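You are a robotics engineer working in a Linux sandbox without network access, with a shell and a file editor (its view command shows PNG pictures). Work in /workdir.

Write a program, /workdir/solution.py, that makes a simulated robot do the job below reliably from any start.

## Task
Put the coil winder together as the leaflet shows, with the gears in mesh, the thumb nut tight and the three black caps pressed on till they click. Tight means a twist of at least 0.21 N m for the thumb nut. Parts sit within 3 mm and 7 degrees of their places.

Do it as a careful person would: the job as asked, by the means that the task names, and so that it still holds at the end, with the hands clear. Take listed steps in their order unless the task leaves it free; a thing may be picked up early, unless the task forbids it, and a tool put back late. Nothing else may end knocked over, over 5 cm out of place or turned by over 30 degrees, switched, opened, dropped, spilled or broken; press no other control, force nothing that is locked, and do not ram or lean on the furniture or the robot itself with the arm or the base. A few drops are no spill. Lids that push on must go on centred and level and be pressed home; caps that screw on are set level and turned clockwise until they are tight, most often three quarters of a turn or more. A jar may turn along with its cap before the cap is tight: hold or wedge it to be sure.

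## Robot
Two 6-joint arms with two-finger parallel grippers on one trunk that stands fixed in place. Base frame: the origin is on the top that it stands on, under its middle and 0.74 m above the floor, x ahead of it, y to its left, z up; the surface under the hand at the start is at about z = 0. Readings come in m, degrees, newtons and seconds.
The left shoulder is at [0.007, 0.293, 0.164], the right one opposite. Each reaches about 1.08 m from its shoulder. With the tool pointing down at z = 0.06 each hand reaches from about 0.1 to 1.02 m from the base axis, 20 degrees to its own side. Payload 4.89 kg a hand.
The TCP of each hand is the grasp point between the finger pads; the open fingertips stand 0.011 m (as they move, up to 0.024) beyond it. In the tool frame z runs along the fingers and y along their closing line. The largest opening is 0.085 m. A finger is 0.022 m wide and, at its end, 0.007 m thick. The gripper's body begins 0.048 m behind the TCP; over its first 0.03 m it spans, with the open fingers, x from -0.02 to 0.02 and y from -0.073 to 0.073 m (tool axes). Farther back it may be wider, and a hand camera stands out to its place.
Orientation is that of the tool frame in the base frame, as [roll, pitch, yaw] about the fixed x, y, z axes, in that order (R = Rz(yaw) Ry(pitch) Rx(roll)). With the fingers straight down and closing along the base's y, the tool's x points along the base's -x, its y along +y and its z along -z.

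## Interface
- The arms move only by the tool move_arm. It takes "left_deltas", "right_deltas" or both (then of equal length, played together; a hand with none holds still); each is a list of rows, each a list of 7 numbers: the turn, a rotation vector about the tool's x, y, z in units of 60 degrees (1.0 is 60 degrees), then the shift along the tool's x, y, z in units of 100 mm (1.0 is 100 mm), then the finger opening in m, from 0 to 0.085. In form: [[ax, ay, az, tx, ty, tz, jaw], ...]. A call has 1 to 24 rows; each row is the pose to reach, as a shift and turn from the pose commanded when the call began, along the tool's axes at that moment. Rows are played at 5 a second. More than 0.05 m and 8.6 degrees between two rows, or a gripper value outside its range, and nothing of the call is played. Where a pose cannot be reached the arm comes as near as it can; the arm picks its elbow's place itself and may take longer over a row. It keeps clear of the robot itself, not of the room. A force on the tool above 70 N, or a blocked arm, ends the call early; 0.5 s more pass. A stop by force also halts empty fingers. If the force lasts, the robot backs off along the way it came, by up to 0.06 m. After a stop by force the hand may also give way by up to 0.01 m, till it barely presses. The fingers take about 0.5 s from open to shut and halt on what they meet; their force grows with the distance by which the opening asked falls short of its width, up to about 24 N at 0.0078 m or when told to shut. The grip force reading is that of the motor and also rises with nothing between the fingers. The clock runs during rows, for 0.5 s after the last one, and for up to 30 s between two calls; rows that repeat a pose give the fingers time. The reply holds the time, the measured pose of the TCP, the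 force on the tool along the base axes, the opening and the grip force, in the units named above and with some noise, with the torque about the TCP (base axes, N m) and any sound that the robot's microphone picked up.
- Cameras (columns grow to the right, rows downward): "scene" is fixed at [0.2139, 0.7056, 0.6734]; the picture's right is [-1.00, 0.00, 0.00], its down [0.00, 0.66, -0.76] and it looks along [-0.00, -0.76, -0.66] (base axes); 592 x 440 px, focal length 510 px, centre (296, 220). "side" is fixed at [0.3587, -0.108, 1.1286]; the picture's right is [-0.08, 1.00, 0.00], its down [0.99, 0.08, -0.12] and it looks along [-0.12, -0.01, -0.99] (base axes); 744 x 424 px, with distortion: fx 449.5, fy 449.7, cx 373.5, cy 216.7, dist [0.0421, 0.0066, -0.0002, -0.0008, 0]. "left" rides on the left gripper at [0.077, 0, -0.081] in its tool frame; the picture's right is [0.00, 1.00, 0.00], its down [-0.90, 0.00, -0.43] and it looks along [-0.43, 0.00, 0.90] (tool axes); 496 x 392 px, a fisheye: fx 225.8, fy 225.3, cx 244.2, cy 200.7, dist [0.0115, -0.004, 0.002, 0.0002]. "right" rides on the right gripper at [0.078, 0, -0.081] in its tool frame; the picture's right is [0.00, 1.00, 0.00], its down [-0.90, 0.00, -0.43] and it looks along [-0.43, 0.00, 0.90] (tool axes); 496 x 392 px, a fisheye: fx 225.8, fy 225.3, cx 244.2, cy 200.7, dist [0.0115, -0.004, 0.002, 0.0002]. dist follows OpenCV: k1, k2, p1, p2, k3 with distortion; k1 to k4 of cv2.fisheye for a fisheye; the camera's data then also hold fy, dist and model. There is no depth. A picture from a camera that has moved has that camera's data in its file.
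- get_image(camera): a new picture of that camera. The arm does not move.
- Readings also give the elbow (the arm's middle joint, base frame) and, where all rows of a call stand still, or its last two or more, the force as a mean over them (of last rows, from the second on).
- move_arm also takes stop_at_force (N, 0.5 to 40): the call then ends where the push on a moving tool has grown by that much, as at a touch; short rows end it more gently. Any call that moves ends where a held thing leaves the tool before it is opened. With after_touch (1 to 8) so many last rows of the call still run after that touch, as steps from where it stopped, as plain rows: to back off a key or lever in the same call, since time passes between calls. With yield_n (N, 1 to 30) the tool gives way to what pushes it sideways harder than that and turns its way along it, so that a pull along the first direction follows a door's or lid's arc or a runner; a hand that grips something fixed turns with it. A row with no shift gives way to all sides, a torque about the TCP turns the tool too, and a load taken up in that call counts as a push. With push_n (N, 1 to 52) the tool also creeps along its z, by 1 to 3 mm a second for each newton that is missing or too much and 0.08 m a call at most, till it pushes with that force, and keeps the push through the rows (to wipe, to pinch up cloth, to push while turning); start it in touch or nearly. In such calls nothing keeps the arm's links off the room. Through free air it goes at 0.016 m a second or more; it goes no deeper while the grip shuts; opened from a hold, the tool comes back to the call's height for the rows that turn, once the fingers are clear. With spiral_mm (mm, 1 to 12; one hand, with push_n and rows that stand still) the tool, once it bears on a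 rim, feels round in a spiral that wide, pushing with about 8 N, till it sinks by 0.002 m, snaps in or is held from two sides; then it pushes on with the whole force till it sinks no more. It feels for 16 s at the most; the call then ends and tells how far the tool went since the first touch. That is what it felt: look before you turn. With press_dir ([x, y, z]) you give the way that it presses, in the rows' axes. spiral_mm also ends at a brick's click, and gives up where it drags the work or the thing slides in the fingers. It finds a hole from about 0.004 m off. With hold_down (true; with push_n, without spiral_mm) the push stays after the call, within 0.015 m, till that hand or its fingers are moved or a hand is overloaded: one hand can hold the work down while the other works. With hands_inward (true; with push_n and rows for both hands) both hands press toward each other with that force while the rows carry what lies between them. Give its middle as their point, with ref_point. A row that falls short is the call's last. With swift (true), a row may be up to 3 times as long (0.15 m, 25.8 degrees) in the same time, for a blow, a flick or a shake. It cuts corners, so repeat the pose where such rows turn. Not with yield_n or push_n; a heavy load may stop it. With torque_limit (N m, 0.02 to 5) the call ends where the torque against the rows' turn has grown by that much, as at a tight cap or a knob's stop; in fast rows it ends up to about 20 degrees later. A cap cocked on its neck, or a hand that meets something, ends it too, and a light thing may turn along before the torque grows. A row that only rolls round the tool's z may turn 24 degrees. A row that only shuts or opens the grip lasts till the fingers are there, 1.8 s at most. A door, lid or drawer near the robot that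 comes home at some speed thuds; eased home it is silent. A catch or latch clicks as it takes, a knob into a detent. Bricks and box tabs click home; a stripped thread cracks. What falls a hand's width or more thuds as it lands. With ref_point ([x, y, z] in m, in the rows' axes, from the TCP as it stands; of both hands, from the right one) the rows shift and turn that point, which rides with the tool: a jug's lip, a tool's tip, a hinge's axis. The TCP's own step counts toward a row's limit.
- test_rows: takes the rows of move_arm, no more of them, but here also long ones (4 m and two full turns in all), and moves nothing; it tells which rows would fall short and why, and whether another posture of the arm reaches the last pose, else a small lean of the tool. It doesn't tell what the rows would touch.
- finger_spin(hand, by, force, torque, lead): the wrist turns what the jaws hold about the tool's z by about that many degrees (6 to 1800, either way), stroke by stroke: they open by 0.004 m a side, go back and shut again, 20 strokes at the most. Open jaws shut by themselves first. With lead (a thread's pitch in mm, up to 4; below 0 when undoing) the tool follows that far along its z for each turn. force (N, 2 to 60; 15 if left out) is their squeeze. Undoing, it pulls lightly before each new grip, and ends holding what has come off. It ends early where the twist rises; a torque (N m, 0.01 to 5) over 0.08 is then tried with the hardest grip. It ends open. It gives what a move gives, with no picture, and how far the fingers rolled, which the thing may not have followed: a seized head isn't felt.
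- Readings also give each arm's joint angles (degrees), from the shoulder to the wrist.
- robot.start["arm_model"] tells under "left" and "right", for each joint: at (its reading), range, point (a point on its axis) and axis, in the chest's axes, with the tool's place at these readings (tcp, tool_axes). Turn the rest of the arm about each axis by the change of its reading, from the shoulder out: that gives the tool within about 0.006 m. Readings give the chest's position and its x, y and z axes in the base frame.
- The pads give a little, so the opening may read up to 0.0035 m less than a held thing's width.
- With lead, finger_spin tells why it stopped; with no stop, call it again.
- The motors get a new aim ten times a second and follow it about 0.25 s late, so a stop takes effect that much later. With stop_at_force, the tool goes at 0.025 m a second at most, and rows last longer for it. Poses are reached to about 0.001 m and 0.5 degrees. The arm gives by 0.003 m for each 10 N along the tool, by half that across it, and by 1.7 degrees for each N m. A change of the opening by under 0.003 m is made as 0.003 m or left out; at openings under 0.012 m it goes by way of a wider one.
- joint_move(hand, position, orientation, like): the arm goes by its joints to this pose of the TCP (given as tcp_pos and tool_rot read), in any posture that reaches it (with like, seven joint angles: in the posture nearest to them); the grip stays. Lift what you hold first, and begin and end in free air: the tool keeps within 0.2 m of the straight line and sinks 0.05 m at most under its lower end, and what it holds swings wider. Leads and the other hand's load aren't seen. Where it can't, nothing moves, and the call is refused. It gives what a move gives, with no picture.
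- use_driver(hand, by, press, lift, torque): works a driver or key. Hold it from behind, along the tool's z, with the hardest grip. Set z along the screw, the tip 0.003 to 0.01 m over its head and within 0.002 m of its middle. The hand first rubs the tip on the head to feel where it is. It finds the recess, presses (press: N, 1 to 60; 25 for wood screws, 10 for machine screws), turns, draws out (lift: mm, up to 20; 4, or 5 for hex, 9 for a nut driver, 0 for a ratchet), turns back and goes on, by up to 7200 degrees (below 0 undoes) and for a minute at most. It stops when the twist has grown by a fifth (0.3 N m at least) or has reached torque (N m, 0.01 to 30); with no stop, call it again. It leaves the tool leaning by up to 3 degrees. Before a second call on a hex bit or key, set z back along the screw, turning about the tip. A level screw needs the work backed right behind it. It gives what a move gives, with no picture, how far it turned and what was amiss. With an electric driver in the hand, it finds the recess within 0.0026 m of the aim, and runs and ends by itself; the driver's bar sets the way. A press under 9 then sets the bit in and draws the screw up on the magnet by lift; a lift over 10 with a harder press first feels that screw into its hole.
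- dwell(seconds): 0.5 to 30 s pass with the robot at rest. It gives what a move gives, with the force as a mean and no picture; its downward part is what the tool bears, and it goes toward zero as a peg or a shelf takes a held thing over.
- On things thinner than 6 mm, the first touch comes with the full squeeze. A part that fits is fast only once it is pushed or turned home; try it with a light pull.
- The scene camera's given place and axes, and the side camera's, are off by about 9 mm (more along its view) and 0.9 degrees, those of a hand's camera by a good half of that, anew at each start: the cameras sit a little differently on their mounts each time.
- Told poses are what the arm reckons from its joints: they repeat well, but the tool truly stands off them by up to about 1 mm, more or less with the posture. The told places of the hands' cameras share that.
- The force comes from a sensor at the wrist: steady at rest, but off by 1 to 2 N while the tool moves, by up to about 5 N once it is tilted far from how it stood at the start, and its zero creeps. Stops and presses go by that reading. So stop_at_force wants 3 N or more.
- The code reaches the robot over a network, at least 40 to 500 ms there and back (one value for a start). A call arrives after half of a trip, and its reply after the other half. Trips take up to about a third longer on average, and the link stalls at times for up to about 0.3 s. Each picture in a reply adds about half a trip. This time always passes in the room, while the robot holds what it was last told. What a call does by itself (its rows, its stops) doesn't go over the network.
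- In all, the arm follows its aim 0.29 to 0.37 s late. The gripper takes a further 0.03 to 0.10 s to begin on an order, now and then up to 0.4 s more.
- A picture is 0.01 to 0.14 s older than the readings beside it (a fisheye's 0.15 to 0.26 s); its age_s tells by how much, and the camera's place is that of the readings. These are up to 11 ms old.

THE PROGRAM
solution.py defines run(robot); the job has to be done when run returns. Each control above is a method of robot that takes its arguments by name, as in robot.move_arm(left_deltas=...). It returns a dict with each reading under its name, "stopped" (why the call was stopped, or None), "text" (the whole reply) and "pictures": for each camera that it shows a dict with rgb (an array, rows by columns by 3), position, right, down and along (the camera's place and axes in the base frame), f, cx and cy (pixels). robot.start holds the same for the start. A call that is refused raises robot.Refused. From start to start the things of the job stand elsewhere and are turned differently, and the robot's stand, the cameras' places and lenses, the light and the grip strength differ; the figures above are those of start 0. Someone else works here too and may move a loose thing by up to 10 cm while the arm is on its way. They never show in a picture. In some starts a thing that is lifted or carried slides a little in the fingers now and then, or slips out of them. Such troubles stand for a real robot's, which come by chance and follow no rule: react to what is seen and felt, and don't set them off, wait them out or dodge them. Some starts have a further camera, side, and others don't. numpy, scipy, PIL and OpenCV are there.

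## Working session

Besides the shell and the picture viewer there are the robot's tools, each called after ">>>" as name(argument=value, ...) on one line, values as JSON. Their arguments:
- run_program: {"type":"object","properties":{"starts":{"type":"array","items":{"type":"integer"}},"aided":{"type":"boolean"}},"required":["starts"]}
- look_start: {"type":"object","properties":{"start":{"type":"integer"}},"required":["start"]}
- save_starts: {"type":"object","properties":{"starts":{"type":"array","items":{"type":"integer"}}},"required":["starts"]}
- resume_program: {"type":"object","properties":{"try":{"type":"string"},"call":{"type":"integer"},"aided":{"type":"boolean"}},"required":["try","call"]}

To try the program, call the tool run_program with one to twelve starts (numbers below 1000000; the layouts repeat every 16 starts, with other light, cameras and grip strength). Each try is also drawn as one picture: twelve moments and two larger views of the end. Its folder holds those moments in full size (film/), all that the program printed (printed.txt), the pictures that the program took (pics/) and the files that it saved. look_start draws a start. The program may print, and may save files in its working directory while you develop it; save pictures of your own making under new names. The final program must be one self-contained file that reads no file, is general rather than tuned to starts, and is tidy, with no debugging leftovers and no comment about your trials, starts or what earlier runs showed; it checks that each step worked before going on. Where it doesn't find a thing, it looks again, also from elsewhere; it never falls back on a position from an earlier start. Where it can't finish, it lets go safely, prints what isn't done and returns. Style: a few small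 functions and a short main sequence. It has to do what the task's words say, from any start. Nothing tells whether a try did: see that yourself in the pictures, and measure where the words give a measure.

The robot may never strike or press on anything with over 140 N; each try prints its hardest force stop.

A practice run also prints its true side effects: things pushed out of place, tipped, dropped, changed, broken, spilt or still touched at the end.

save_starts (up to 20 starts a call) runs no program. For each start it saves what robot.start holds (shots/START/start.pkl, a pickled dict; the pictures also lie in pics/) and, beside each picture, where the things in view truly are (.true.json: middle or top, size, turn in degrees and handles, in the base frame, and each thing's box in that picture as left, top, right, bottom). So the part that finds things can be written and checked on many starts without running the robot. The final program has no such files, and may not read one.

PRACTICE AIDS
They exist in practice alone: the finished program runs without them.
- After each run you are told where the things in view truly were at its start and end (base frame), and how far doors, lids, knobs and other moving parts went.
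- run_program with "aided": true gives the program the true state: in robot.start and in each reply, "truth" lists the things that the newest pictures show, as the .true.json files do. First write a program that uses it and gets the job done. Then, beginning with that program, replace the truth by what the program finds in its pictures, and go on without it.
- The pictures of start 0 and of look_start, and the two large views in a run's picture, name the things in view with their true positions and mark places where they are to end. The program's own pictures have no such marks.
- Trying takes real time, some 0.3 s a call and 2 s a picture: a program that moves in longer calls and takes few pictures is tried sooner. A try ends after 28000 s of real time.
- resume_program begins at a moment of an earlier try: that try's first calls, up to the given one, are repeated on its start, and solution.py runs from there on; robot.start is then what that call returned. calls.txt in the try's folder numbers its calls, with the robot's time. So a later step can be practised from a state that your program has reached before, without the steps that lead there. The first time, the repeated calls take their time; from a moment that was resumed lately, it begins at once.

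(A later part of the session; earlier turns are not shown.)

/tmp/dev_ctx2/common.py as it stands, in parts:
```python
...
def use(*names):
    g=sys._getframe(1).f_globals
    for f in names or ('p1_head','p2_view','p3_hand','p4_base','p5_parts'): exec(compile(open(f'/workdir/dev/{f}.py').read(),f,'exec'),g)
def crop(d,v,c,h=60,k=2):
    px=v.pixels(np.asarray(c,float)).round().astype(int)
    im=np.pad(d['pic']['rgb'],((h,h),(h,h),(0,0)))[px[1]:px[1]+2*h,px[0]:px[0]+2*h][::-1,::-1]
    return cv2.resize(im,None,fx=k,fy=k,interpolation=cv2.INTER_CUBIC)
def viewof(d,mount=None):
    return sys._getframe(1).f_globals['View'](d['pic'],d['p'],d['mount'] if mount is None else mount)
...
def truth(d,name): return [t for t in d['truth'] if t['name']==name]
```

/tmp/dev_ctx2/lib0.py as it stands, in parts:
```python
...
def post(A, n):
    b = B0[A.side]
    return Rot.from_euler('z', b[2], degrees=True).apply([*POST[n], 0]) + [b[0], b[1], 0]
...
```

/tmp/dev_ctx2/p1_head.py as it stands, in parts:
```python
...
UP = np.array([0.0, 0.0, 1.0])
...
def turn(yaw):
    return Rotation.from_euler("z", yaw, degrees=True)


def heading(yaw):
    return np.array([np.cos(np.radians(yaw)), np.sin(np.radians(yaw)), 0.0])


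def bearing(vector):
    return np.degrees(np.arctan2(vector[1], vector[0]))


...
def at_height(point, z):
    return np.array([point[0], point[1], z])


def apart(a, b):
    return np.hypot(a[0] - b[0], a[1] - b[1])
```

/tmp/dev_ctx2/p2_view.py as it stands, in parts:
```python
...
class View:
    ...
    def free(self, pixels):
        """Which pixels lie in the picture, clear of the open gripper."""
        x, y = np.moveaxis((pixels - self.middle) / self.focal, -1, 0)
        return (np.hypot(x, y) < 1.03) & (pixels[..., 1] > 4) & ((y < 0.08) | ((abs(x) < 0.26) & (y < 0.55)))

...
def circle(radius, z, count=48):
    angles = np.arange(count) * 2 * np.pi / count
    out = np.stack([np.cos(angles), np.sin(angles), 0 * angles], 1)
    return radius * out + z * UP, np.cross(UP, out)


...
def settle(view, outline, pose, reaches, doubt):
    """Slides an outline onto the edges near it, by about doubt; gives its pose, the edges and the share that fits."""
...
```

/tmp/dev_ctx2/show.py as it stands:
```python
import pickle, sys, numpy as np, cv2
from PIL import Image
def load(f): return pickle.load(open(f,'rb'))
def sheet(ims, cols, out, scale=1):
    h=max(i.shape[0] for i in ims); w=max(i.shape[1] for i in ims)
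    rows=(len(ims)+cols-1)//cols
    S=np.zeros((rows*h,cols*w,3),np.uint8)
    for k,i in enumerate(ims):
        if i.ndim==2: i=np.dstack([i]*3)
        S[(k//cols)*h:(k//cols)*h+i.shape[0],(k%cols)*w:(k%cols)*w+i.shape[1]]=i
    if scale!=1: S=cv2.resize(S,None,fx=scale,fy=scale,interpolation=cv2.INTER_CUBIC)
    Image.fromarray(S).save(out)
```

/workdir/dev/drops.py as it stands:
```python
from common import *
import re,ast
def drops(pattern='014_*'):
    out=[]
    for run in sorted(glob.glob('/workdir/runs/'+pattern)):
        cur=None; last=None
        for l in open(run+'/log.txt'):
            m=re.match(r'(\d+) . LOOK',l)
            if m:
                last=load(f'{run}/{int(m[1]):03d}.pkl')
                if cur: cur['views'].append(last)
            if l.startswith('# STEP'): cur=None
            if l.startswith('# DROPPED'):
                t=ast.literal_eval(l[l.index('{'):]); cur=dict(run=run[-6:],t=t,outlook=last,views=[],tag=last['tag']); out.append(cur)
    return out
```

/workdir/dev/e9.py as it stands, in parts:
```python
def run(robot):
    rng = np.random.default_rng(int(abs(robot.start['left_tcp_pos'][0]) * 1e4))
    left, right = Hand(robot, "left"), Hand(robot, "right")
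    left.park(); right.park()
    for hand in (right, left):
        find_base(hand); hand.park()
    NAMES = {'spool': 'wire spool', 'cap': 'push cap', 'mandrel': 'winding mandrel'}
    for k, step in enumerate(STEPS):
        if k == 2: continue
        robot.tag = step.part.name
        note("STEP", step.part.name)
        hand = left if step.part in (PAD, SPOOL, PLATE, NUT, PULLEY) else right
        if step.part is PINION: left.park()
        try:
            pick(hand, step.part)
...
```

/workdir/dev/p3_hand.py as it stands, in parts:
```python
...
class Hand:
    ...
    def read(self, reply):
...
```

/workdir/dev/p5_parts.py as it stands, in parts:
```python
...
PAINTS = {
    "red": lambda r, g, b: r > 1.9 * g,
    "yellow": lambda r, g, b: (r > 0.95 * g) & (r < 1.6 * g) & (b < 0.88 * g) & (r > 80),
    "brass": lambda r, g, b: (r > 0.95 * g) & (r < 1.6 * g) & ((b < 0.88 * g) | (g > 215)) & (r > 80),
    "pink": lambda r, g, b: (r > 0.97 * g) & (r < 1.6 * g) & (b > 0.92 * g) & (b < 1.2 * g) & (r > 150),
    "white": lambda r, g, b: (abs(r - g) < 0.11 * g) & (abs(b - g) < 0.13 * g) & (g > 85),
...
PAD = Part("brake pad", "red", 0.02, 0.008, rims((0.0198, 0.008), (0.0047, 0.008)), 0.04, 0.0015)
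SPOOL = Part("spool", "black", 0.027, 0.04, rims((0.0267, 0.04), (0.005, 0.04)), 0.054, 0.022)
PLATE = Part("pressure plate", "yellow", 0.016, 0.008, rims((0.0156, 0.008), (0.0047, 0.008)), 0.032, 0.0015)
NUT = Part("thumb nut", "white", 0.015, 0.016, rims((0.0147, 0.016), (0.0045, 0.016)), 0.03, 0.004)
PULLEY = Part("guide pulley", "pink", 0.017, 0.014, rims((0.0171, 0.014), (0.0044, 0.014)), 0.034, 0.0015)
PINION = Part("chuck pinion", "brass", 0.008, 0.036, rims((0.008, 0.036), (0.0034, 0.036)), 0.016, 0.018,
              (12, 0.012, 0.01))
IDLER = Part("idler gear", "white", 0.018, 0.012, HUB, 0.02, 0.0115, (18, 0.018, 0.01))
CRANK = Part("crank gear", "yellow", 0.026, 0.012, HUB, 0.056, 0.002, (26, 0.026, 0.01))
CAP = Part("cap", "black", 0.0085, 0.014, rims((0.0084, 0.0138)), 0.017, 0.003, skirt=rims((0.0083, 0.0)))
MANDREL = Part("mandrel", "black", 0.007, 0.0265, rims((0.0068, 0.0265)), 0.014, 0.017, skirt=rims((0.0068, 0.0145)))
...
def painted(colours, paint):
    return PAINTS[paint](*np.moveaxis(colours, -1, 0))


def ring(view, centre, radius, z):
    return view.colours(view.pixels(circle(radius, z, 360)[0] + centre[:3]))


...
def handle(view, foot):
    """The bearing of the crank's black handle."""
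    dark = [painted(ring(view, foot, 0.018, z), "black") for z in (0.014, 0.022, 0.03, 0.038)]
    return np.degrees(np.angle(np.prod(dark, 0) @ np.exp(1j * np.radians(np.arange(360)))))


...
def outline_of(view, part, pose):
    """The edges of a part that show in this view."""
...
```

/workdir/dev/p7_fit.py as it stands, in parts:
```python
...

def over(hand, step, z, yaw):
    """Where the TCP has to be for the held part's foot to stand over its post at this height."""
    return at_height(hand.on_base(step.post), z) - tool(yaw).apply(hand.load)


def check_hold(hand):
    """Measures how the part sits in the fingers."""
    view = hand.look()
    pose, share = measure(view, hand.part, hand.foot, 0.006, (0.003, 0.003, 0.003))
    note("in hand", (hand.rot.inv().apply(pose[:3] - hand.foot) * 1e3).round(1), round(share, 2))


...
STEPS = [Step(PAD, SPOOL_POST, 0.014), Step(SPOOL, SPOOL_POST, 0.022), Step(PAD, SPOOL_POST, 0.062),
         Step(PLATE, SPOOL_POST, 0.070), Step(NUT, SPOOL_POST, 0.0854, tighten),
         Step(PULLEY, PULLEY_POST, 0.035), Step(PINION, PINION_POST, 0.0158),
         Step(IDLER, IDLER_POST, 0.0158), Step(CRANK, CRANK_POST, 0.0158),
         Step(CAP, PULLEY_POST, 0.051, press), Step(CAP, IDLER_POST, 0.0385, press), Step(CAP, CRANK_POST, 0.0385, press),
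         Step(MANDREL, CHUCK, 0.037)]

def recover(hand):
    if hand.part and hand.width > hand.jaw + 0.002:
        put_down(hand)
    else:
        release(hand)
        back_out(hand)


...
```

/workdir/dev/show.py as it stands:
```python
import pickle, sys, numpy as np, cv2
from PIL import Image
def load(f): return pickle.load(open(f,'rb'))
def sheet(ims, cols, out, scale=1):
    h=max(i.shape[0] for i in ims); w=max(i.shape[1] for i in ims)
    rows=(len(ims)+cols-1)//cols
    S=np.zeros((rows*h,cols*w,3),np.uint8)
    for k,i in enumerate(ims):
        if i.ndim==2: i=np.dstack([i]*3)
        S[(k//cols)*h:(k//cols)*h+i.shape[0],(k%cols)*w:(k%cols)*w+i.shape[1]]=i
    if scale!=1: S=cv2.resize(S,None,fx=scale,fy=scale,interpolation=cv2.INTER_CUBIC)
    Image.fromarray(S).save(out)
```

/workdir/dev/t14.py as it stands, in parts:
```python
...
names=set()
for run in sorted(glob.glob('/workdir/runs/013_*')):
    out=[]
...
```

View /workdir/v/a.png

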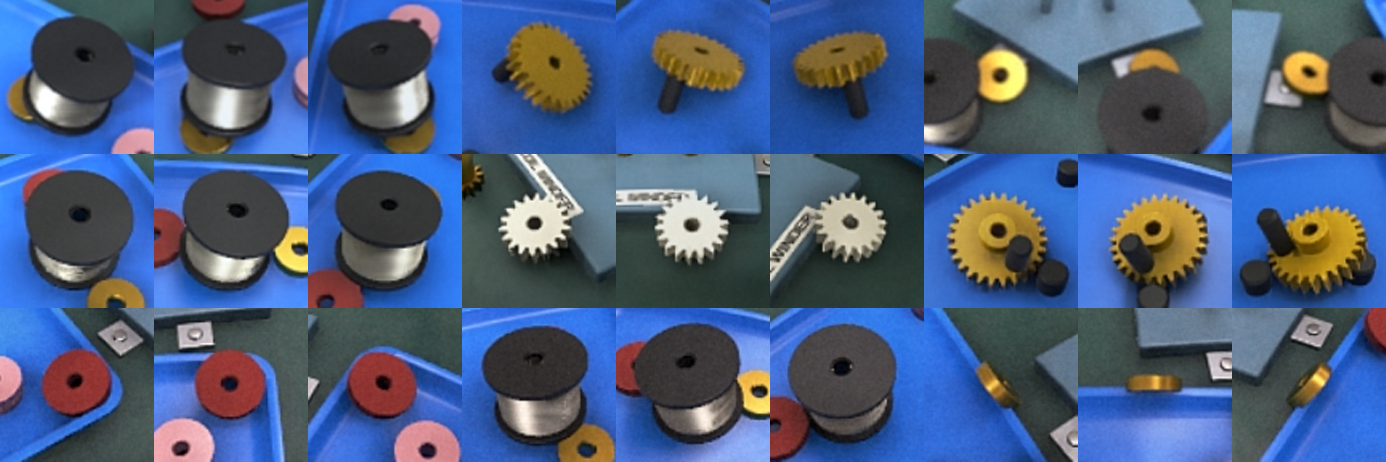

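```bash
cd /workdir/dev; cat > lie.py <<'E'
from scipy.optimize import minimize
PAINTS["grey"] = lambda r, g, b: (r > 0.9 * g) & (r < 1.25 * g) & (r + b > 1.85 * g)
BODY = {
 'brake pad': ((0.02, 0, 0.008),), 'spool': ((0.022, 0.0, 0.04), (0.027, 0, 0.004), (0.027, 0.036, 0.04)),
 'pressure plate': ((0.016, 0, 0.008),), 'thumb nut': ((0.015, 0, 0.016),), 'guide pulley': ((0.017, 0, 0.014),),
 'chuck pinion': ((0.008, 0.01, 0.036), (0.0125, 0, 0.01)), 'idler gear': ((0.019, 0, 0.01), (0.01, 0.01, 0.02)),
 'crank gear': ((0.027, 0, 0.01), (0.01, 0.01, 0.02)), 'cap': ((0.0085, 0, 0.014),),
 'mandrel': ((0.0068, 0.0145, 0.0265), (0.0025, 0, 0.0145), (0.002, 0.0265, 0.056))}
PARTS = {p.name: p for p in (PAD, SPOOL, PLATE, NUT, PULLEY, PINION, IDLER, CRANK, CAP, MANDREL)}
for p in PARTS.values(): p.body = BODY[p.name]; p.tint = 'grey' if p in (SPOOL, MANDREL) else p.paint

def drums(body):
    """The rims of a stack of cylinders, from the middle of the first."""
    middle = np.mean(body[0][1:])
    return np.array([np.r_[circle(r, low - middle, 20)[0], circle(r, high - middle, 20)[0]] for r, low, high in body])

def shadow(pixels, shape):
    mask = np.zeros(shape, np.uint8)
    for drum in np.round(pixels * 16).astype(np.int32):
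        cv2.fillConvexPoly(mask, cv2.convexHull(drum), 1, shift=4)
    return mask

def clues(view, part, centre, half=70):
    corner = view.pixels(centre) - half
    pixels = corner + np.stack(np.meshgrid(*[np.arange(4 * half) / 2] * 2), -1)
    colours = cv2.GaussianBlur(view.colours(pixels), (0, 0), 1.2)
    own = painted(colours, part.tint)
    return corner, (1.0 * own - (painted(colours, "ground") & ~own)).astype(np.float32) * view.free(pixels)

def fit_lie(views, part, centre):
    rims = drums(part.body)
    maps = [clues(view, part, centre) for view in views]
    def tipped(x): return Rotation.from_rotvec([x[3], x[4], 0.0])
    def masks(x):
        points = centre + 0.01 * x[:3] + rims @ tipped(x).as_matrix().T
        return [shadow(2 * (view.pixels(points) - corner), clue.shape) for view, (corner, clue) in zip(views, maps)], points[..., 2].min()
    def cost(x):
        ms, low = masks(x)
        return -sum(cv2.sumElems(cv2.bitwise_and(clue, clue, mask=m))[0] for m, (_, clue) in zip(ms, maps)) + 3e5 * max(-low, 0)
    ticks = np.arange(-0.03, 0.031, 0.002)
    grid = np.stack(np.meshgrid(ticks, ticks, np.arange(0.004, 0.05, 0.002) - centre[2]), -1).reshape(-1, 3)
    votes = sum(map_coordinates(cv2.GaussianBlur(clue, (0, 0), 1100 * part.body[0][0]), 2 * (view.pixels(centre + grid) - corner).T[::-1], order=0)
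                for view, (corner, clue) in zip(views, maps))
    at = grid[votes.argmax()] / 0.01
    starts = [np.r_[at, np.radians(tilt) * heading(yaw)[:2]] for tilt in (10, 50, 90, 130, 170) for yaw in range(0, 360, 120 if tilt in (10, 170) else 20)]
    def refine(x, size, count):
        return minimize(cost, x, method="Nelder-Mead", options=dict(initial_simplex=x + np.r_[np.zeros((1, 5)), np.diag([size, size, size, size, size])], maxfev=count)).x
    rough = [refine(x, 0.3, 60) for x in sorted(starts, key=cost)[:14]]
    x = min((refine(refine(x, 0.2, 150), 0.1, 150) for x in sorted(rough, key=cost)[:4]), key=cost)
    merits = []
    for m, (_, clue) in zip(masks(x)[0], maps):
        around = cv2.dilate(m, np.ones((17, 17))) > cv2.dilate(m, np.ones((5, 5)))
        merits.append(clue[m > 0].mean() - (clue[around] > 0).mean())
    return centre + 0.01 * x[:3], tipped(x).apply(UP), np.mean(merits)
E
cat > t18.py <<'E'
from drops import *
use(); use('lie')
ims=[]; rng=np.random.default_rng(0)
for D in drops():
    if len(D['views'])<2: continue
    part=PARTS[D['tag']]; t=D['t']
    ds=D['views'] if len(D['views'])<4 else [D['views'][i] for i in (0,2,4 if len(D['views'])>4 else 3)]
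    views=[viewof(d) for d in ds]
    t0=time.time()
    c,a,m=fit_lie(views,part,at_height(np.array(t['centre'])+rng.uniform(-.008,.008,3),0.012))
    mid=np.mean(part.body[0][1:]); H=max(b[2] for b in part.body); H={'crank gear':.038}.get(part.name,H)
    e=(c+a*(H/2-mid)-t['centre'])*1e3
    print(D['run'],D['tag'][:8],len(views),'tilt',t['tilt'],'->',round(np.degrees(np.arccos(a[2]))),'az',round(bearing(a)),'err',e.round(1),'merit',round(m,2),round(time.time()-t0,1))
E
python t18.py
```

```text
start1 brake pa 3 tilt 0 -> 179 az -86 err [-0.4 -0.2  0.6] merit 0.84 4.3
start1 spool 3 tilt 15 -> 22 az -114 err [ 0.2  0.8 -1.4] merit 0.78 5.2
start1 idler ge 3 tilt 0 -> 3 az 18 err [-0.9  0.5  1.1] merit 0.84 4.9
start1 crank ge 3 tilt 145 -> 144 az 108 err [-0.   1.1 -0.6] merit 0.92 4.6
start1 cap 3 tilt 90 -> 33 az 127 err [-2.3  3.4  4. ] merit 0.41 4.4
start1 cap 3 tilt 90 -> 141 az -57 err [-2.4  4.7  3.3] merit 0.42 4.2
start1 cap 3 tilt 90 -> 31 az 125 err [-1.5  3.1  2.5] merit 0.43 4.4
start1 mandrel 3 tilt 90 -> 72 az 115 err [-1.9  0.8 -6.8] merit 0.22 4.5
start5 brake pa 3 tilt 0 -> 3 az 173 err [-0.7 -0.   2.1] merit 0.83 4.1
start5 spool 3 tilt 0 -> 180 az -16 err [ 0.4 -1.3  0. ] merit 0.8 4.8
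start5 pressure 3 tilt 161 -> 15 az 134 err [-0.8 -0.8  1.6] merit 0.76 4.6
start5 guide pu 3 tilt 0 -> 174 az 87 err [0.2 0.7 2.5] merit 0.81 4.4
start5 chuck pi 3 tilt 101 -> 103 az 84 err [0.6 0.4 1.3] merit 0.69 4.5
start5 crank ge 3 tilt 0 -> 9 az -43 err [ 2.  -1.9  0.1] merit 0.8 4.8
start5 cap 3 tilt 90 -> 109 az 147 err [-0.1  0.7  2.4] merit 0.51 4.8
start5 cap 3 tilt 90 -> 71 az -33 err [0.5 1.6 2.4] merit 0.52 4.6
start5 cap 3 tilt 90 -> 125 az 7 err [-2.5 -0.4  3.3] merit 0.43 4.4
start5 mandrel 3 tilt 90 -> 91 az 4 err [ 0.5  0.3 -0.2] merit 0.29 4.9
start7 spool 3 tilt 9 -> 9 az 144 err [ 0.2 -0.7 -3.9] merit 0.8 5.4
start7 pressure 3 tilt 0 -> 19 az -100 err [ 0.2 -0.6  1.8] merit 0.76 4.6
start7 thumb nu 3 tilt 0 -> 46 az -82 err [ 1.7 -2.4  2.6] merit 0.57 4.6
start7 guide pu 3 tilt 0 -> 180 az -154 err [ 0.4 -0.6  0.6] merit 0.74 4.2
start7 chuck pi 3 tilt 0 -> 1 az -32 err [-0.6 -0.1  1.2] merit 0.31 4.7
start7 idler ge 3 tilt 170 -> 10 az 154 err [-2.4  0.9 10.1] merit 0.64 5.0
start7 crank ge 3 tilt 17 -> 14 az -149 err [-0.6  3.1 -0.5] merit 0.71 5.2
start8 brake pa 3 tilt 160 -> 23 az 78 err [ 0.5 -0.3  0.2] merit 0.87 5.0
start8 spool 3 tilt 10 -> 13 az 15 err [-0.4  0.2 -1.9] merit 0.83 5.5
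start8 pressure 3 tilt 61 -> 118 az 83 err [-0.   0.5  0.6] merit 0.47 4.9
start8 chuck pi 3 tilt 102 -> 75 az 20 err [ 0.2 -0.1  4.8] merit 0.51 5.3
start8 idler ge 3 tilt 0 -> 6 az 41 err [-0.3  0.6  2.1] merit 0.86 5.2
start8 cap 3 tilt 90 -> 31 az -108 err [-1.1 -2.8  4. ] merit 0.48 4.9
start8 cap 3 tilt 131 -> 60 az -168 err [-5.8 -2.3  3. ] merit 0.49 4.6
start8 cap 3 tilt 90 -> 29 az 110 err [-0.8  2.8  2.7] merit 0.39 4.5
start8 mandrel 3 tilt 90 -> 91 az 64 err [ 0.1  0.8 -0.3] merit 0.53 5.1
```

```bash
cd /workdir/dev; cat > t19.py <<'E'
from drops import *
use(); use('lie')
ims=[]; seen=set()
for D in drops():
    if len(D['views'])<2 or D['tag'] not in ('cap','mandrel','chuck pinion'): continue
    part=PARTS[D['tag']]; t=D['t']
    if tuple(t['centre']) in seen: continue
    seen.add(tuple(t['centre']))
    for d in D['views'][:2]:
        v=viewof(d); c=np.array(t['centre'])
        corner,cl=clues(v,part,c,30)
        px=corner+np.stack(np.meshgrid(*[np.arange(120)/2]*2),-1); col=v.colours(px)
        sm=cv2.GaussianBlur(col,(0,0),1.2)
        ratio=np.clip((sm[...,0]/sm[...,1]-0.6)/0.5*255,0,255)
        ims+=[np.clip(255*(col/255)**0.6,0,255).astype(np.uint8),ratio.astype(np.uint8),(127+127*cl).astype(np.uint8)]
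sheet(ims,12,'/workdir/v/a.png',1.1)
E
python t19.py
```

```text
(no output)
```

View /workdir/v/a.png

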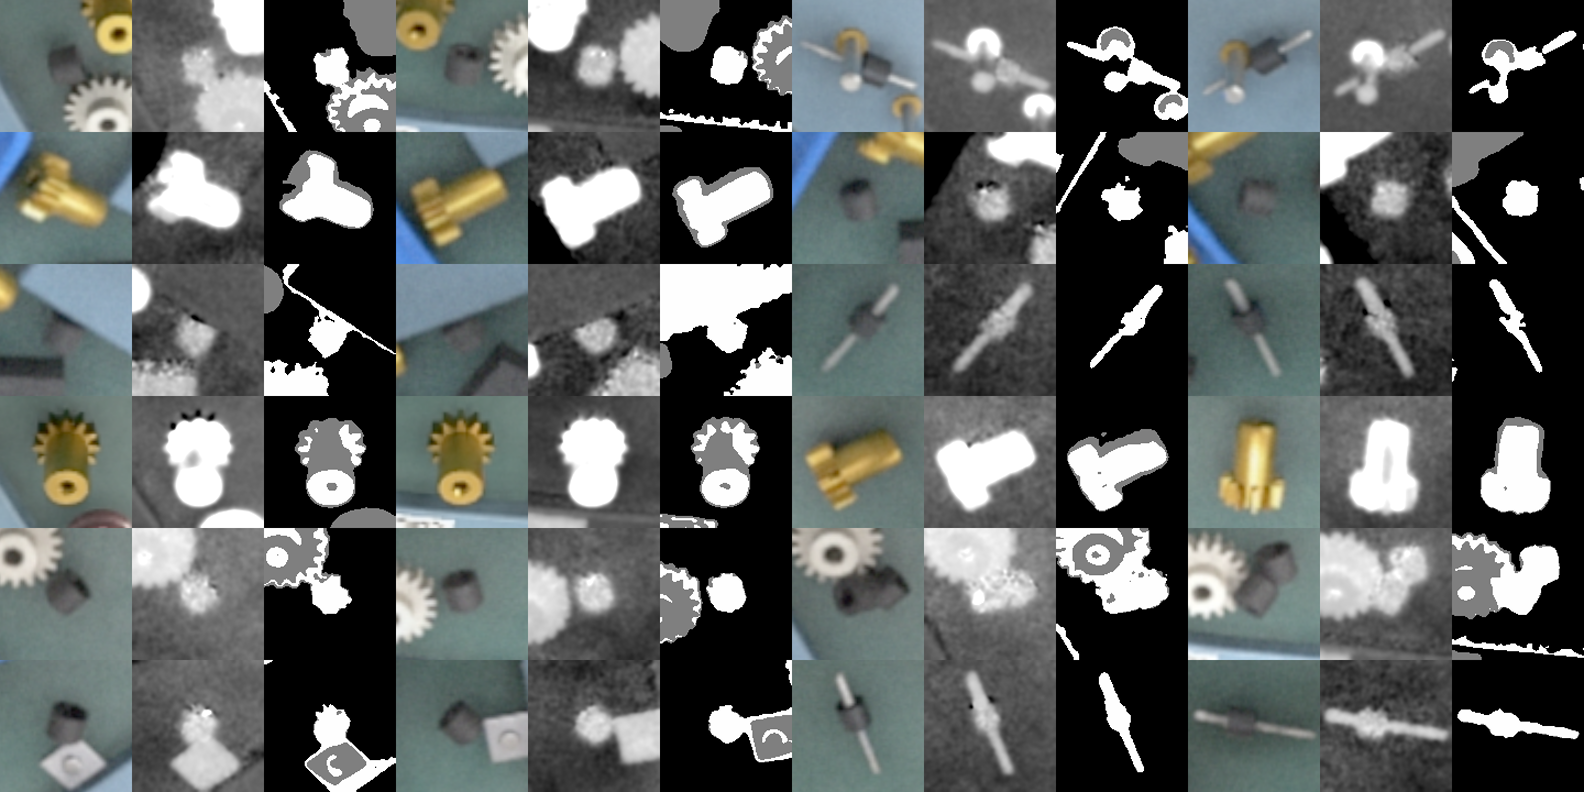

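```bash
cd /workdir/runs; for f in 013_*/log.txt; do grep -B1 -A1 "ELBOW" $f | sed -E 's/ F=.*//' | tr '\n' '|'; echo; done | grep . | cut -c1-260; grep -h "mandrel" -A40 013_start3/log.txt | grep "take\|lower\|sink" | sed -E 's/Tz=\S+//' | tail -5 | cut -c1-170; grep -h "finger_spin" 013_start3/log.txt | cut -c1-700
```

```text
415 r 818s travel<put_down  p=[ 201.6 -237.3   99.9] y=7.3 t=12.4|# ELBOW 0.071 416|416 r 821s travel<put_down  p=[164.   21.8 100.5] y=59.7 t=12.1|
231 r 507s travel<put_down  p=[ 243.6 -248.8   99.7] y=43.0 t=4.4|# ELBOW 0.068 232|232 r 510s travel<put_down  p=[212.3 -29.7 100.6] y=59.8 t=3.9|
232 r 515s travel<put_down  p=[ 241.7 -242.6   99.9] y=44.2 t=3.9|# ELBOW 0.078 233|233 r 517s travel<put_down  p=[160.9 -20.   98.8] y=60.0 t=4.4|
559 r 1035s travel<put_down  p=[ 202.1 -237.6  100.5] y=7.5 t=12.1|# ELBOW 0.072 560|560 r 1037s travel<put_down  p=[163.   22.3  99.4] y=59.9 t=12.1|
232 r 537s travel<put_down  p=[ 242.7 -248.1  100.1] y=43.1 t=4.0|# ELBOW 0.069 233|233 r 539s travel<put_down  p=[211.8   0.9  98.4] y=59.8 t=4.2|
250 r 550s travel<line_up  p=[ 261.5 -255.9  135.1] y=39.1 t=0.2|# ELBOW 0.065 251|251 r 552s travel<line_up  p=[276.4 -35.6 134.9] y=90.1 t=0.3|
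201 r 496s travel<put_down  p=[ 250.6 -219.8   99.6] y=46.9 t=4.3|# ELBOW 0.062 202|202 r 499s travel<put_down  p=[212.3   1.1 100. ] y=59.7 t=4.0|
445 r 877s take<pick  p=[477.3  23.2  90.3] y=46.9 t=0.1 F=[0.0, 0.2, -0.4]  w=28.4 g=0.0 
446 r 880s take<pick {'stop_at_force': 5} p=[476.9  23.   45.1] y=46.9 t=0.1 F=[-0.7, -0.1, -0.1]  w=28.4 g=0.0 
447 r 881s grip<take  p=[476.9  23.   45.1] y=46.9 t=0.1 F=[-0.9, -0.2, -0.2]  w=14.0 g=22.7 
452 r 889s sink<lower {'stop_at_force': 4} p=[327.2  14.   77.4] y=89.9 t=0.2 F=[-1.1, -0.1, 0.1]  w=14.0 g=22.7 stopped in row 2 (right hand): FORCE
199 l 381s tighten<fit finger_spin{'by': 1800, 'force': 24, 'torque': 0.3, 'lead': 1.5} p=[327.4 127.9 109.3] y=-179.2 t=0.9 F=[0.7, 0.5, -0.2] Tz=0.01 w=45.1 g=0.0 fingers rolled: 1170.0 strokes: 7
201 l 447s tighten<fit finger_spin{'by': 1800, 'force': 24, 'torque': 0.3, 'lead': 1.5} p=[326.9 127.9 104.6] y=-178.5 t=0.4 F=[1.0, 0.3, -0.1] Tz=0.02 w=45.1 g=0.1 fingers rolled: 900.0 strokes: 6
203 l 485s tighten<fit finger_spin{'by': 1800, 'force': 24, 'torque': 0.3, 'lead': 1.5} p=[327.1 128.4 102.7] y=-57.3 t=0.3 F=[0.4, 0.5, -0.4] Tz=0.02 w=45.1 g=0.1 fingers rolled: 205.0 strokes: 4 stopped: the twist at the wrist rose to the torque asked for
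```

```bash
cd /workdir/runs; python - <<'E'
import re,glob,collections
S=collections.defaultdict(list); Fo=collections.defaultdict(list)
for f in sorted(glob.glob('013_*/log.txt')):
    k=-1; last=None
    for l in open(f):
        if l.startswith('# STEP'): k+=1; name=f"{k}{l[7:-1]}"
        m=re.match(r'# foot ([\d.]+)(?: seat ([\d.]+))?',l)
        if m: last=float(m[1])
        m=re.match(r'# on post ([\d.]+) ([\d.]+) seat ([\d.]+)',l)
        if m:
            S[name].append(f"{float(m[1])*100:.0f}/{(float(m[2])-float(m[3]))*1e3:+.0f}")
            if last: Fo[name].append(f"{(last-float(m[3]))*1e3:+.1f}"); last=None
for k in S: print(k,' '.join(S[k])); print('      touch',' '.join(Fo[k]))
E
```

```text
0brake pad 74/+6 68/+5 67/-1 58/+0 68/-1 70/+5 75/+4 65/+2 72/+3 67/+3 75/+5 70/+3
      touch +9.1 +4.3 +4.9 +4.9 +1.2 +56.7 +59.4 +5.5 +4.6 +5.2 +5.2 +5.7
1spool 83/+3 8/+38 8/+10 78/+2 82/+2 80/+2 87/+2 77/+2 72/+1 69/+2 84/+2 79/+2 84/+2 79/+2
      touch -2.8 -6.0 +30.5 -0.7 -8.6 -0.7 -0.9 -3.2 -7.6 -0.7 -0.3 -6.1
2brake pad 65/-0 61/-0 65/+2 58/+0 74/-1 62/-1 59/+0 58/-0 65/-1 69/-0 58/+1 69/+0
      touch -0.8 -1.2 -0.6 -0.6 -2.4 -1.7 +2.0 +0.2 -1.4 -0.7 -0.1 -0.4
3pressure plate 80/+2 78/+2 80/+1 83/+1 84/+1 89/+2 83/+1 89/+3 86/+2 80/+0 78/+1 84/+1
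      touch +0.8 -0.2 -0.3 -0.3 -0.4 +0.2 -0.1 -0.2 -0.5 -0.1 -0.3 -0.8
4thumb nut 100/+1 98/+1 95/-7 95/+1 97/+0 92/-8 98/+0 98/-0 95/-8 100/+1 100/+0 100/-8 100/+1 98/+1 95/-7 100/+1 100/+1 100/-6 98/+1 97/+1 97/-8 100/+1 100/+1 100/-7 100/+0 100/+1 100/-7 97/+0 98/+0 97/-8 94/+0 90/-0 89/-8 100/+1 98/+1 100/-7
      touch +0.1 +0.0 +0.1 +0.1 +0.0 +0.2 +0.3 +0.1 -0.2 -0.1 +0.0 -0.3
5guide pulley 73/-0 1/+4 70/+0 76/-1 75/-0 2/+4 2/+2 2/+4 2/+3 2/+3 76/+0 73/-0 88/+0 79/+0 73/-1 73/-1 84/-0
      touch -0.2 -0.3 -0.1 -0.2 -0.1 +0.1 -0.2 -0.3 -0.1 +0.2 -0.1
6chuck pinion 100/-0 100/+1 100/-0 100/+2 100/-0 100/+2 100/+1 91/+3 100/-1 96/-1 96/-0 100/+1
      touch -0.1 +0.2 -0.1 +0.2 +0.1 +0.4 +0.4 +0.2 +0.3 +0.3 +0.1 +0.2
7idler gear 67/+4 76/+8 62/+7 64/+3 52/-1 63/+4 65/+3 65/+3 62/+7 65/+3 5/-1 51/-1 52/-4 65/+5
      touch +0.1 +0.1 -0.2 +0.2 -0.1 -0.4 -0.2 -0.3 -0.2 -0.2 +0.4 +0.2
8crank gear 43/-0 39/+0 36/+5 35/+3 36/-2 47/+0 52/+3 35/-3 34/-1 41/+3 36/-0 40/+1
      touch +0.1 +0.0 -0.1 +0.2 -0.1 +0.0 +0.0 +3.7 +0.0 +0.2 +0.0 -0.7
9cap 68/-2 70/-3 68/-3 71/-3 66/-4 66/-4 71/-3 71/-5 73/-3 71/-2 78/-4 71/-3
      touch -0.2 +0.2 +0.2 +0.2 +0.3 -0.9 +0.2 +0.0 +0.4 -0.1 +0.0 -0.5
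10cap 57/+3 32/+3 70/+0 70/-2 62/-2 37/+3 70/+0 56/+2 25/+4 44/-2 59/-2 59/-2
      touch -0.2 -0.5 -0.6 -0.3 -0.2 -0.4 -0.6 -0.5 -0.2 -0.2 -0.2 -0.4
11cap 45/-2 23/+2 32/+3 57/-3 38/+2 31/-0 51/-3 42/-2 33/+1 32/+1 54/-3 49/-3
      touch -0.2 -1.1 -0.2 -0.8 -0.2 -0.6 -0.4 -0.6 -1.5 -0.4 -2.2 -0.2
12mandrel 71/+6 75/+6 75/+2 78/-1 72/+5 56/+1 64/+1 53/-0 72/+5 69/-1 26/+11 26/+11 30/+11 31/+14 31/+11 78/+2
      touch -0.4 -0.5 -0.8 -0.6 -0.6 -0.7 -0.8 -0.6 -0.5 -0.8 -0.3
```

```bash
cd /workdir/dev; cat > t20.py <<'E'
from common import *
use()
import collections
src=open('p7_fit.py').read(); exec(src[:src.index('def over')]); tighten=press=None; exec(src[src.index('STEPS ='):src.index('def recover')])
PAINTS['black']=lambda r,g,b:(r+b>1.89*g)&(r>0.8*g)&(r<1.25*g)&(b<130)
S=collections.defaultdict(list); hd=[]
for run in sorted(glob.glob('/workdir/runs/013_*')):
    for f in sorted(glob.glob(run+'/*.pkl')):
        d=load(f); 
        if 'check_hold' in d['who'] and d['tag']=='crank gear':
            v=viewof(d); t=truth(d,'crank gear')[0]
            hd.append((round(t['yaw']),round(handle(v,d['p']+d['R']@d['load']))))
        if 'on_post' not in d['who']: continue
        view=viewof(d)
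        on=lambda p: d['base'][:3]+turn(d['base'][3]).apply(p)
        step=min([s for s in STEPS if s.part.name==d['tag']],key=lambda s:apart(on(s.post),d['p'])); part=step.part
        if part is PAD and len([t for t in truth(d,'wire spool') if apart(t['centre'],d['p'])<.01]): step=STEPS[2]
        above=on(step.post); res=[]
        outer=rims((part.rims[0][0][0],part.rims[0][0][2])); full=part.rims
        part.rims=outer
        sights=[]
        for z in np.arange(step.seat - 0.008 * (part is NUT), step.post[2] + 0.001, 0.003):
            foot = np.r_[above[:2], z, 0.0]
            pose, _, share = settle(view, outline_of(view, part, foot), foot, (2.5, 1.5), (0.0005, 0.0005, 0.002, 0.001))
            pa=painted(ring(view, pose, 0.7 * part.radius, part.face), part.paint).mean()
            sights.append((share * pa, pose[2],pa))
        part.rims=full
        m,z,pa=max(sights)
        S[STEPS.index(step) if 0 else (part.name,step.post[0],step.seat)].append(f"{m*100:.0f}/{pa*9:.0f}/{(z-step.seat)*1e3:+.0f}")
for k in S: print(k[0],' '.join(S[k][:18]))
print(hd)
E
python t20.py
```

```text
brake pad 83/8/+6 79/8/+5 75/8/+5 77/8/+4 84/8/+4 75/8/+5 83/8/+4 81/8/+3 70/8/+5 81/8/+5 81/8/+5 80/8/+5
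spool 88/9/+3 8/4/+43 8/4/+51 86/9/+2 89/9/+2 86/9/+2 89/9/+2 80/9/+2 75/9/+1 81/9/+3 85/9/+2 86/9/+2 88/9/+2 83/9/+2
brake pad 81/8/-0 82/8/-0 71/8/-0 74/8/-0 92/8/-1 80/8/-1 78/8/+0 76/8/-0 86/8/-1 88/8/-0 76/8/+0 86/8/+0
pressure plate 100/9/+2 100/9/+2 100/9/+1 100/9/+1 100/9/+1 100/9/+2 100/9/+1 100/9/+3 100/9/+2 100/9/+1 100/9/+1 100/9/+1
thumb nut 98/9/+1 100/9/+1 100/9/-7 98/9/+0 100/9/-0 100/9/-8 100/9/+0 100/9/-0 100/9/-8 100/9/+0 100/9/+0 100/9/-8 100/9/+0 100/9/+1 100/9/-7 100/9/+1 100/9/+1 100/9/-6
guide pulley 100/9/-0 1/1/+6 100/9/+0 100/9/-1 100/9/-0 2/1/+3 2/1/+6 1/1/+9 1/1/+3 1/1/+4 100/9/-0 100/9/-0 100/9/+0 100/9/-0 100/9/-1 100/9/-1 100/9/-0
chuck pinion 100/9/+2 100/9/+2 100/9/-0 100/9/+2 100/9/+1 100/9/+3 100/9/+2 100/9/+3 100/9/-1 100/9/-1 100/9/+1 100/9/+2
idler gear 71/9/+0 71/9/+9 87/9/+4 78/8/+3 68/9/+1 68/9/+3 74/9/-1 71/9/+3 71/9/+8 81/9/+3 6/1/-1 60/8/-0 48/9/-1 71/9/-1
crank gear 41/8/-0 43/8/+0 40/8/-1 38/8/+1 49/8/-5 46/8/-3 38/8/-0 47/8/-2 35/8/+4 43/8/-2 29/8/+0 41/8/+2
cap 68/9/-2 70/9/-3 68/9/-3 71/9/-3 66/9/-4 66/9/-4 71/9/-3 71/9/-5 73/9/-3 71/9/-2 78/9/-4 71/9/-3
cap 57/9/+3 32/6/+3 70/9/+0 70/9/-2 62/9/-2 37/7/+3 70/9/+0 56/9/+2 25/5/+4 44/9/-2 59/9/-2 59/9/-2
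cap 45/9/-2 23/5/+2 32/7/+3 57/9/-3 38/8/+2 31/7/-0 51/9/-2 42/9/-2 33/6/+1 32/6/+1 54/9/-3 49/9/-3
mandrel 71/9/+6 75/9/+6 75/9/+2 78/9/-1 72/9/+5 56/9/+1 64/9/+1 53/9/-0 70/9/+5 69/9/-1 26/8/+11 26/9/+11 30/9/+11 31/9/+14 31/9/+11 78/9/+2
[(-87, -88), (-97, -94), (-93, -85), (-93, -94), (-89, -91), (-88, 0), (-89, -88), (-90, -91), (-89, -90), (-94, -98), (-90, -89), (-89, -88)]
```

```bash
cd /workdir/dev; cat > t21.py <<'E'
from common import *
use()
import collections
src=open('p7_fit.py').read(); exec(src[:src.index('def over')]); tighten=press=None; exec(src[src.index('STEPS ='):src.index('def recover')])
PAINTS['black']=lambda r,g,b:(r+b>1.89*g)&(r>0.8*g)&(r<1.25*g)&(b<130)
S=collections.defaultdict(list); ims=[]
NEXT={0:1,1:2,2:3,3:4,5:9,6:12,7:10,8:11}
for run in sorted(glob.glob('/workdir/runs/013_*')):
    for f in sorted(glob.glob(run+'/*.pkl')):
        d=load(f); 
        if 'on_post' not in d['who']: continue
        view=viewof(d)
        on=lambda p: d['base'][:3]+turn(d['base'][3]).apply(p)
        k=min([i for i,s in enumerate(STEPS) if s.part.name==d['tag']],key=lambda i:apart(on(STEPS[i].post),d['p']))
        if k==0 and len([t for t in truth(d,'wire spool') if apart(t['centre'],d['p'])<.01]): k=2
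        if k in (11,12) and len(ims)<24: ims.append(crop(d,view,on(STEPS[k].post),26,3))
        if k not in NEXT: continue
        step=STEPS[NEXT[k]]; part=step.part
        above=on(step.post); sights=[]
        for z in np.arange(step.seat - 0.008 * (part is NUT), step.post[2] + 0.001, 0.003):
            foot = np.r_[above[:2], z, 0.0]
            pose, _, share = settle(view, outline_of(view, part, foot), foot, (2.5, 1.5), (0.0005, 0.0005, 0.002, 0.001))
            pa=painted(ring(view, pose, 0.7 * part.radius, part.face), part.paint).mean()
            sights.append((share * pa, pose[2],pa))
        m,z,pa=max(sights)
        S[NEXT[k],part.name].append(f"{m*100:.0f}/{pa*9:.0f}/{(z-step.seat)*1e3:+.0f}")
for k in S: print('absent',k,' '.join(S[k][:13]))
sheet(ims,8,'/workdir/v/a.png')
E
python t21.py
```

```text
absent (1, 'spool') 3/1/+43 10/4/+29 16/5/+23 7/2/+33 7/3/+38 6/2/+50 12/3/+18 10/3/+46 9/2/+40 3/1/-1 17/5/+6 11/3/+31
absent (2, 'brake pad') 0/0/+21 7/2/-4 6/2/+1 0/0/+26 0/0/+27 0/0/+26 0/0/+22 0/0/+21 0/0/+23 0/0/+22 0/0/+23 0/0/+24 0/0/+23
absent (3, 'pressure plate') 0/0/+24 0/0/+16 0/0/+17 0/0/+17 0/0/+18 0/0/+17 0/0/+19 0/0/+20 0/0/+18 0/0/+16 0/0/+17 0/0/+21
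absent (4, 'thumb nut') 10/4/-5 7/3/-5 14/4/-9 12/5/+1 15/5/+0 11/3/+3 8/2/-8 19/6/+4 16/5/-2 2/1/-2 3/1/-7 10/3/-6
absent (9, 'cap') 8/4/+9 15/7/-4 9/3/+7 18/5/+11 15/4/+9 13/4/+7 12/4/+1 11/4/+6 15/4/+7 11/5/+7 8/2/+4 22/4/+7 19/4/+9
absent (12, 'mandrel') 19/9/+15 13/4/+5 22/8/+8 16/6/+12 8/3/+8 25/9/+10 8/3/+8 26/7/+11 26/6/+11 22/7/+6 31/9/+11 7/2/+3
absent (10, 'cap') 14/2/+3 8/1/+7 4/1/-4 7/2/-2 7/1/+6 6/2/+3 12/2/+2 9/2/-0 7/2/+5 6/1/+4 1/0/+3 6/1/+3 17/3/+5
absent (11, 'cap') 2/1/+5 0/0/+1 3/1/+5 1/0/+1 4/1/+5 5/1/+4 3/1/+6 3/1/+6 2/0/+5 7/2/+6 4/1/+6 1/0/+7
```

View /workdir/v/a.png

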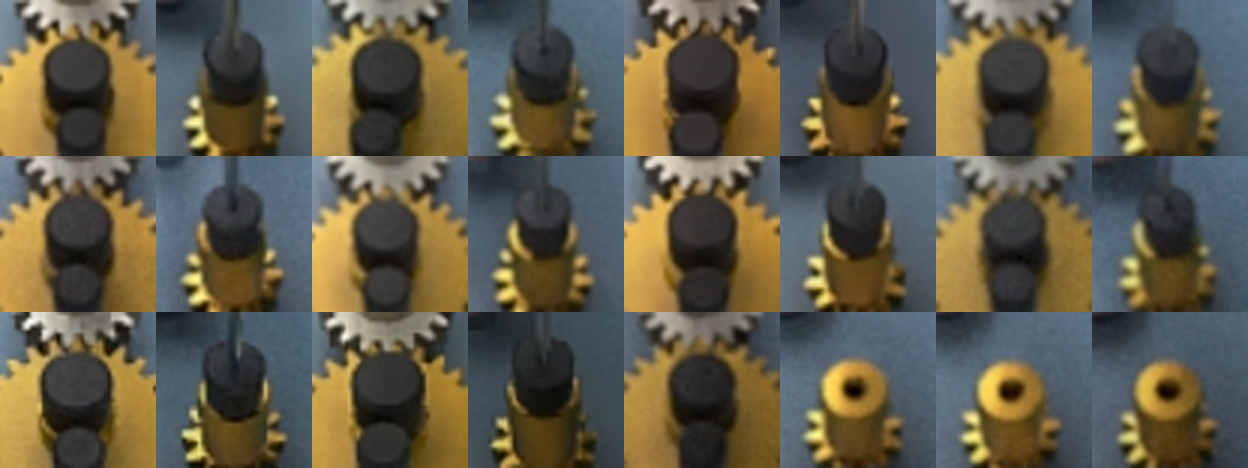

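```bash
cd /workdir/dev; cat > t22.py <<'E'
from common import *
use()
import collections
src=open('p7_fit.py').read(); exec(src[:src.index('def over')]); tighten=press=None; exec(src[src.index('STEPS ='):src.index('def recover')])
S=collections.defaultdict(list)
NEXT={0:1,1:2,2:3,3:4,5:9,6:12,7:10,8:11}
PAINTS['black']=lambda r,g,b:(r+b>1.85*g)&(r>0.85*g)&(r<1.25*g)&(b<110)
for run in sorted(glob.glob('/workdir/runs/013_*')):
    for f in sorted(glob.glob(run+'/*.pkl')):
        d=load(f); 
        if 'on_post' not in d['who']: continue
        view=viewof(d)
        on=lambda p: d['base'][:3]+turn(d['base'][3]).apply(p)
        k=min([i for i,s in enumerate(STEPS) if s.part.name==d['tag']],key=lambda i:apart(on(STEPS[i].post),d['p']))
        for kk,word in ((k,'here'),(NEXT.get(k),'absent')):
            if kk is None or kk<9: continue
            step=STEPS[kk]; c=at_height(on(step.post),step.seat+step.part.face-0.008)
            col=np.concatenate([ring(view,c,r,0) for r in (0.003,0.005)])
            m=np.median(col,0)
            S[kk,word].append(f"{m[1]:.0f}:{m[0]/m[1]:.2f}:{m[2]/m[1]:.2f}/{painted(col,'black').mean()*9:.0f}")
for k in sorted(S): print(k,' '.join(S[k][:12]))
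E
python t22.py
```

```text
(9, 'absent') 164:1.27:0.99/0 102:0.92:1.04/3 138:1.29:1.03/2 161:1.25:1.01/0 131:1.27:1.01/1 134:0.93:1.07/1 124:0.94:1.09/1 118:0.92:1.10/1 131:0.91:1.04/1 130:0.89:1.04/1 195:1.14:1.03/0 128:1.34:1.01/0
(9, 'here') 60:1.02:0.99/9 71:0.98:1.00/9 52:1.08:1.02/9 61:1.00:1.03/9 60:1.01:1.02/9 66:1.02:1.00/9 58:1.05:0.98/9 60:0.99:1.03/9 62:0.99:1.00/9 60:1.01:0.97/9 49:1.03:1.01/9 72:0.98:1.05/9
(10, 'absent') 150:1.03:0.97/2 150:1.00:0.97/2 166:1.00:0.97/2 154:1.08:0.96/2 146:1.02:0.95/2 166:1.04:0.98/2 135:1.03:0.95/3 153:1.05:0.93/2 151:0.99:0.97/2 166:0.99:0.97/2 105:0.93:1.00/1 135:1.03:0.92/2
(10, 'here') 56:1.04:0.99/9 57:0.99:1.01/9 53:1.08:1.02/9 61:1.00:1.02/9 58:1.03:1.02/9 61:1.03:1.00/9 53:1.06:0.97/9 54:1.01:1.05/9 58:1.00:0.99/9 45:1.02:0.97/9 39:1.02:0.99/9 62:0.99:1.06/9
(11, 'absent') 148:1.12:0.68/0 137:1.16:0.67/1 133:1.14:0.52/1 145:1.16:0.70/0 144:1.14:0.68/0 155:1.18:0.59/1 145:1.14:0.66/1 150:1.15:0.72/0 133:1.13:0.60/2 122:1.18:0.62/3 123:1.13:0.72/2 179:1.10:0.66/0
(11, 'here') 58:1.03:0.99/9 53:0.98:1.00/9 50:1.07:1.01/9 59:0.99:1.03/9 56:1.05:1.02/9 62:1.01:1.01/9 49:1.05:0.98/9 57:0.98:1.01/9 62:0.99:1.01/9 50:1.02:0.97/9 37:1.06:1.02/9 60:0.98:1.05/9
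(12, 'absent') 182:1.18:0.45/0 189:1.14:0.44/0 135:1.32:0.42/0 168:1.25:0.41/0 178:1.24:0.43/0 175:1.18:0.45/0 181:1.30:0.42/0 172:1.18:0.45/0 174:1.18:0.44/0 132:1.31:0.45/0 120:1.28:0.45/0 188:1.14:0.46/0
(12, 'here') 42:1.01:1.02/9 46:0.92:1.03/9 38:1.03:1.08/9 48:0.96:1.07/9 46:0.97:1.04/9 46:0.97:1.06/9 35:1.05:1.03/9 37:1.02:1.06/9 37:0.96:1.04/8 31:0.98:1.01/8 120:1.33:0.42/0 117:1.31:0.44/0
```

```bash
cd /workdir/runs; for f in 009*/log.txt 010*/log.txt 011*/log.txt 012*/log.txt; do echo $f; sed -n '/STEP mandrel/,$p' $f | grep "grip<take\|sink\|left the\|TROUBLE" | sed -E 's/Tz=\S+//; s/F=.*\]//' | cut -c1-150 | head -4; done 2>/dev/null | head -40
```

```text
009_start1/log.txt
009_start10/log.txt
010_start1/log.txt
010_start10/log.txt
011_start10/log.txt
012_start0/log.txt
429 r 892s grip<take  p=[ 462.6 -145.    45.6] y=34.3 t=0.2   w=13.6 g=18.5 
434 r 899s sink<lower {'stop_at_force': 4} p=[326.8 -87.3  78.1] y=90.2 t=0.4   w=13.6 g=19.2 stopped in row 2 (right hand): FORCE
012_start1/log.txt
397 r 826s grip<take  p=[469.7 -26.3  45.4] y=43.5 t=0.1   w=13.7 g=34.5 
402 r 833s sink<lower {'stop_at_force': 4} p=[326.9  13.8  77.7] y=89.9 t=0.1   w=13.7 g=34.0 stopped in row 2 (right hand): FORCE
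012_start10/log.txt
490 r 1050s grip<take  p=[380.8 -80.   45.6] y=46.7 t=0.3   w=14.0 g=26.6 
495 r 1058s sink<lower {'stop_at_force': 4} p=[277.7  64.4  77.9] y=89.7 t=0.1   w=14.0 g=26.2  stopped in row 2 (right hand): FORCE
012_start4/log.txt
457 r 909s grip<take  p=[438.1 -99.9  45. ] y=40.4 t=0.1   w=13.5 g=19.6 
462 r 916s sink<lower {'stop_at_force': 4} p=[326.7  13.5  77.4] y=90.1 t=0.1   w=13.5 g=18.9 stopped in row 2 (right hand): FORCE
```

```bash
cd /workdir/dev; cat > t23.py <<'E'
from common import *
use()
import collections
C=collections.defaultdict(list)
for run in sorted(glob.glob('/workdir/runs/01[34]_*')):
    for f in sorted(glob.glob(run+'/*.pkl')):
        d=load(f)
        if d['base'] is None or d['p'][2]<0.25: continue
        v=viewof(d); v.rgb=cv2.GaussianBlur(v.rgb,(0,0),0.7)
        def add(k,P):
            px=v.pixels(P); C[k].append(v.colours(px)[v.free(px)])
        for t in truth(d,'push cap'):
            c=np.array(t['centre'])
            if c[2]<0.0125: add('cap tray' if c[2]>0.0095 else 'cap mat',c+circle(0.005,0.003,12)[0])
        for t in truth(d,'wire spool'):
            if t['centre'][2]<.026: add('spool',np.array(t['centre'])+circle(0.018,0.02,24)[0])
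        if abs(d['p'][1]-d['base'][1])<0.15:
            on=lambda p: d['base'][:3]+turn(d['base'][3]).apply(p)
            add('plate',on([[u,w,0.012] for u in np.linspace(-.04,.03,8) for w in (0.03,0.04)]))
            add('mat',on([[u,w,0.0] for u in np.linspace(-.1,.1,8) for w in (-0.075,0.075)]))
for k,c in C.items():
    c=np.concatenate(c); q=[2,10,50,90,98]
    print(k,len(c),'g',np.percentile(c[:,1],q).round(),'r/g',np.percentile(c[:,0]/c[:,1],q).round(2),'b/g',np.percentile(c[:,2]/c[:,1],q).round(2),'sum',np.percentile((c[:,0]+c[:,2])/c[:,1],q).round(2))
E
python t23.py
```

```text
cap tray 5069 g [38. 48. 62. 81. 94.] r/g [0.57 0.63 0.88 0.98 1.01] b/g [1.07 1.14 1.32 1.78 1.85] sum [2.04 2.1  2.21 2.41 2.46]
spool 2032 g [52. 60. 74. 87. 92.] r/g [0.81 0.94 1.   1.06 1.09] b/g [0.99 1.   1.04 1.17 1.38] sum [1.98 2.   2.06 2.13 2.2 ]
plate 944 g [ 98. 109. 132. 165. 182.] r/g [0.75 0.77 0.8  0.84 0.86] b/g [1.11 1.14 1.17 1.21 1.22] sum [1.92 1.93 1.98 2.01 2.03]
mat 944 g [ 49.  64.  91. 120. 139.] r/g [0.71 0.74 0.79 0.87 1.06] b/g [0.91 0.94 0.97 1.01 1.02] sum [1.66 1.69 1.77 1.84 2.09]
cap mat 420 g [32. 36. 48. 64. 73.] r/g [0.88 0.92 0.96 1.   1.02] b/g [0.98 1.   1.02 1.07 1.27] sum [1.91 1.94 1.99 2.04 2.17]
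```

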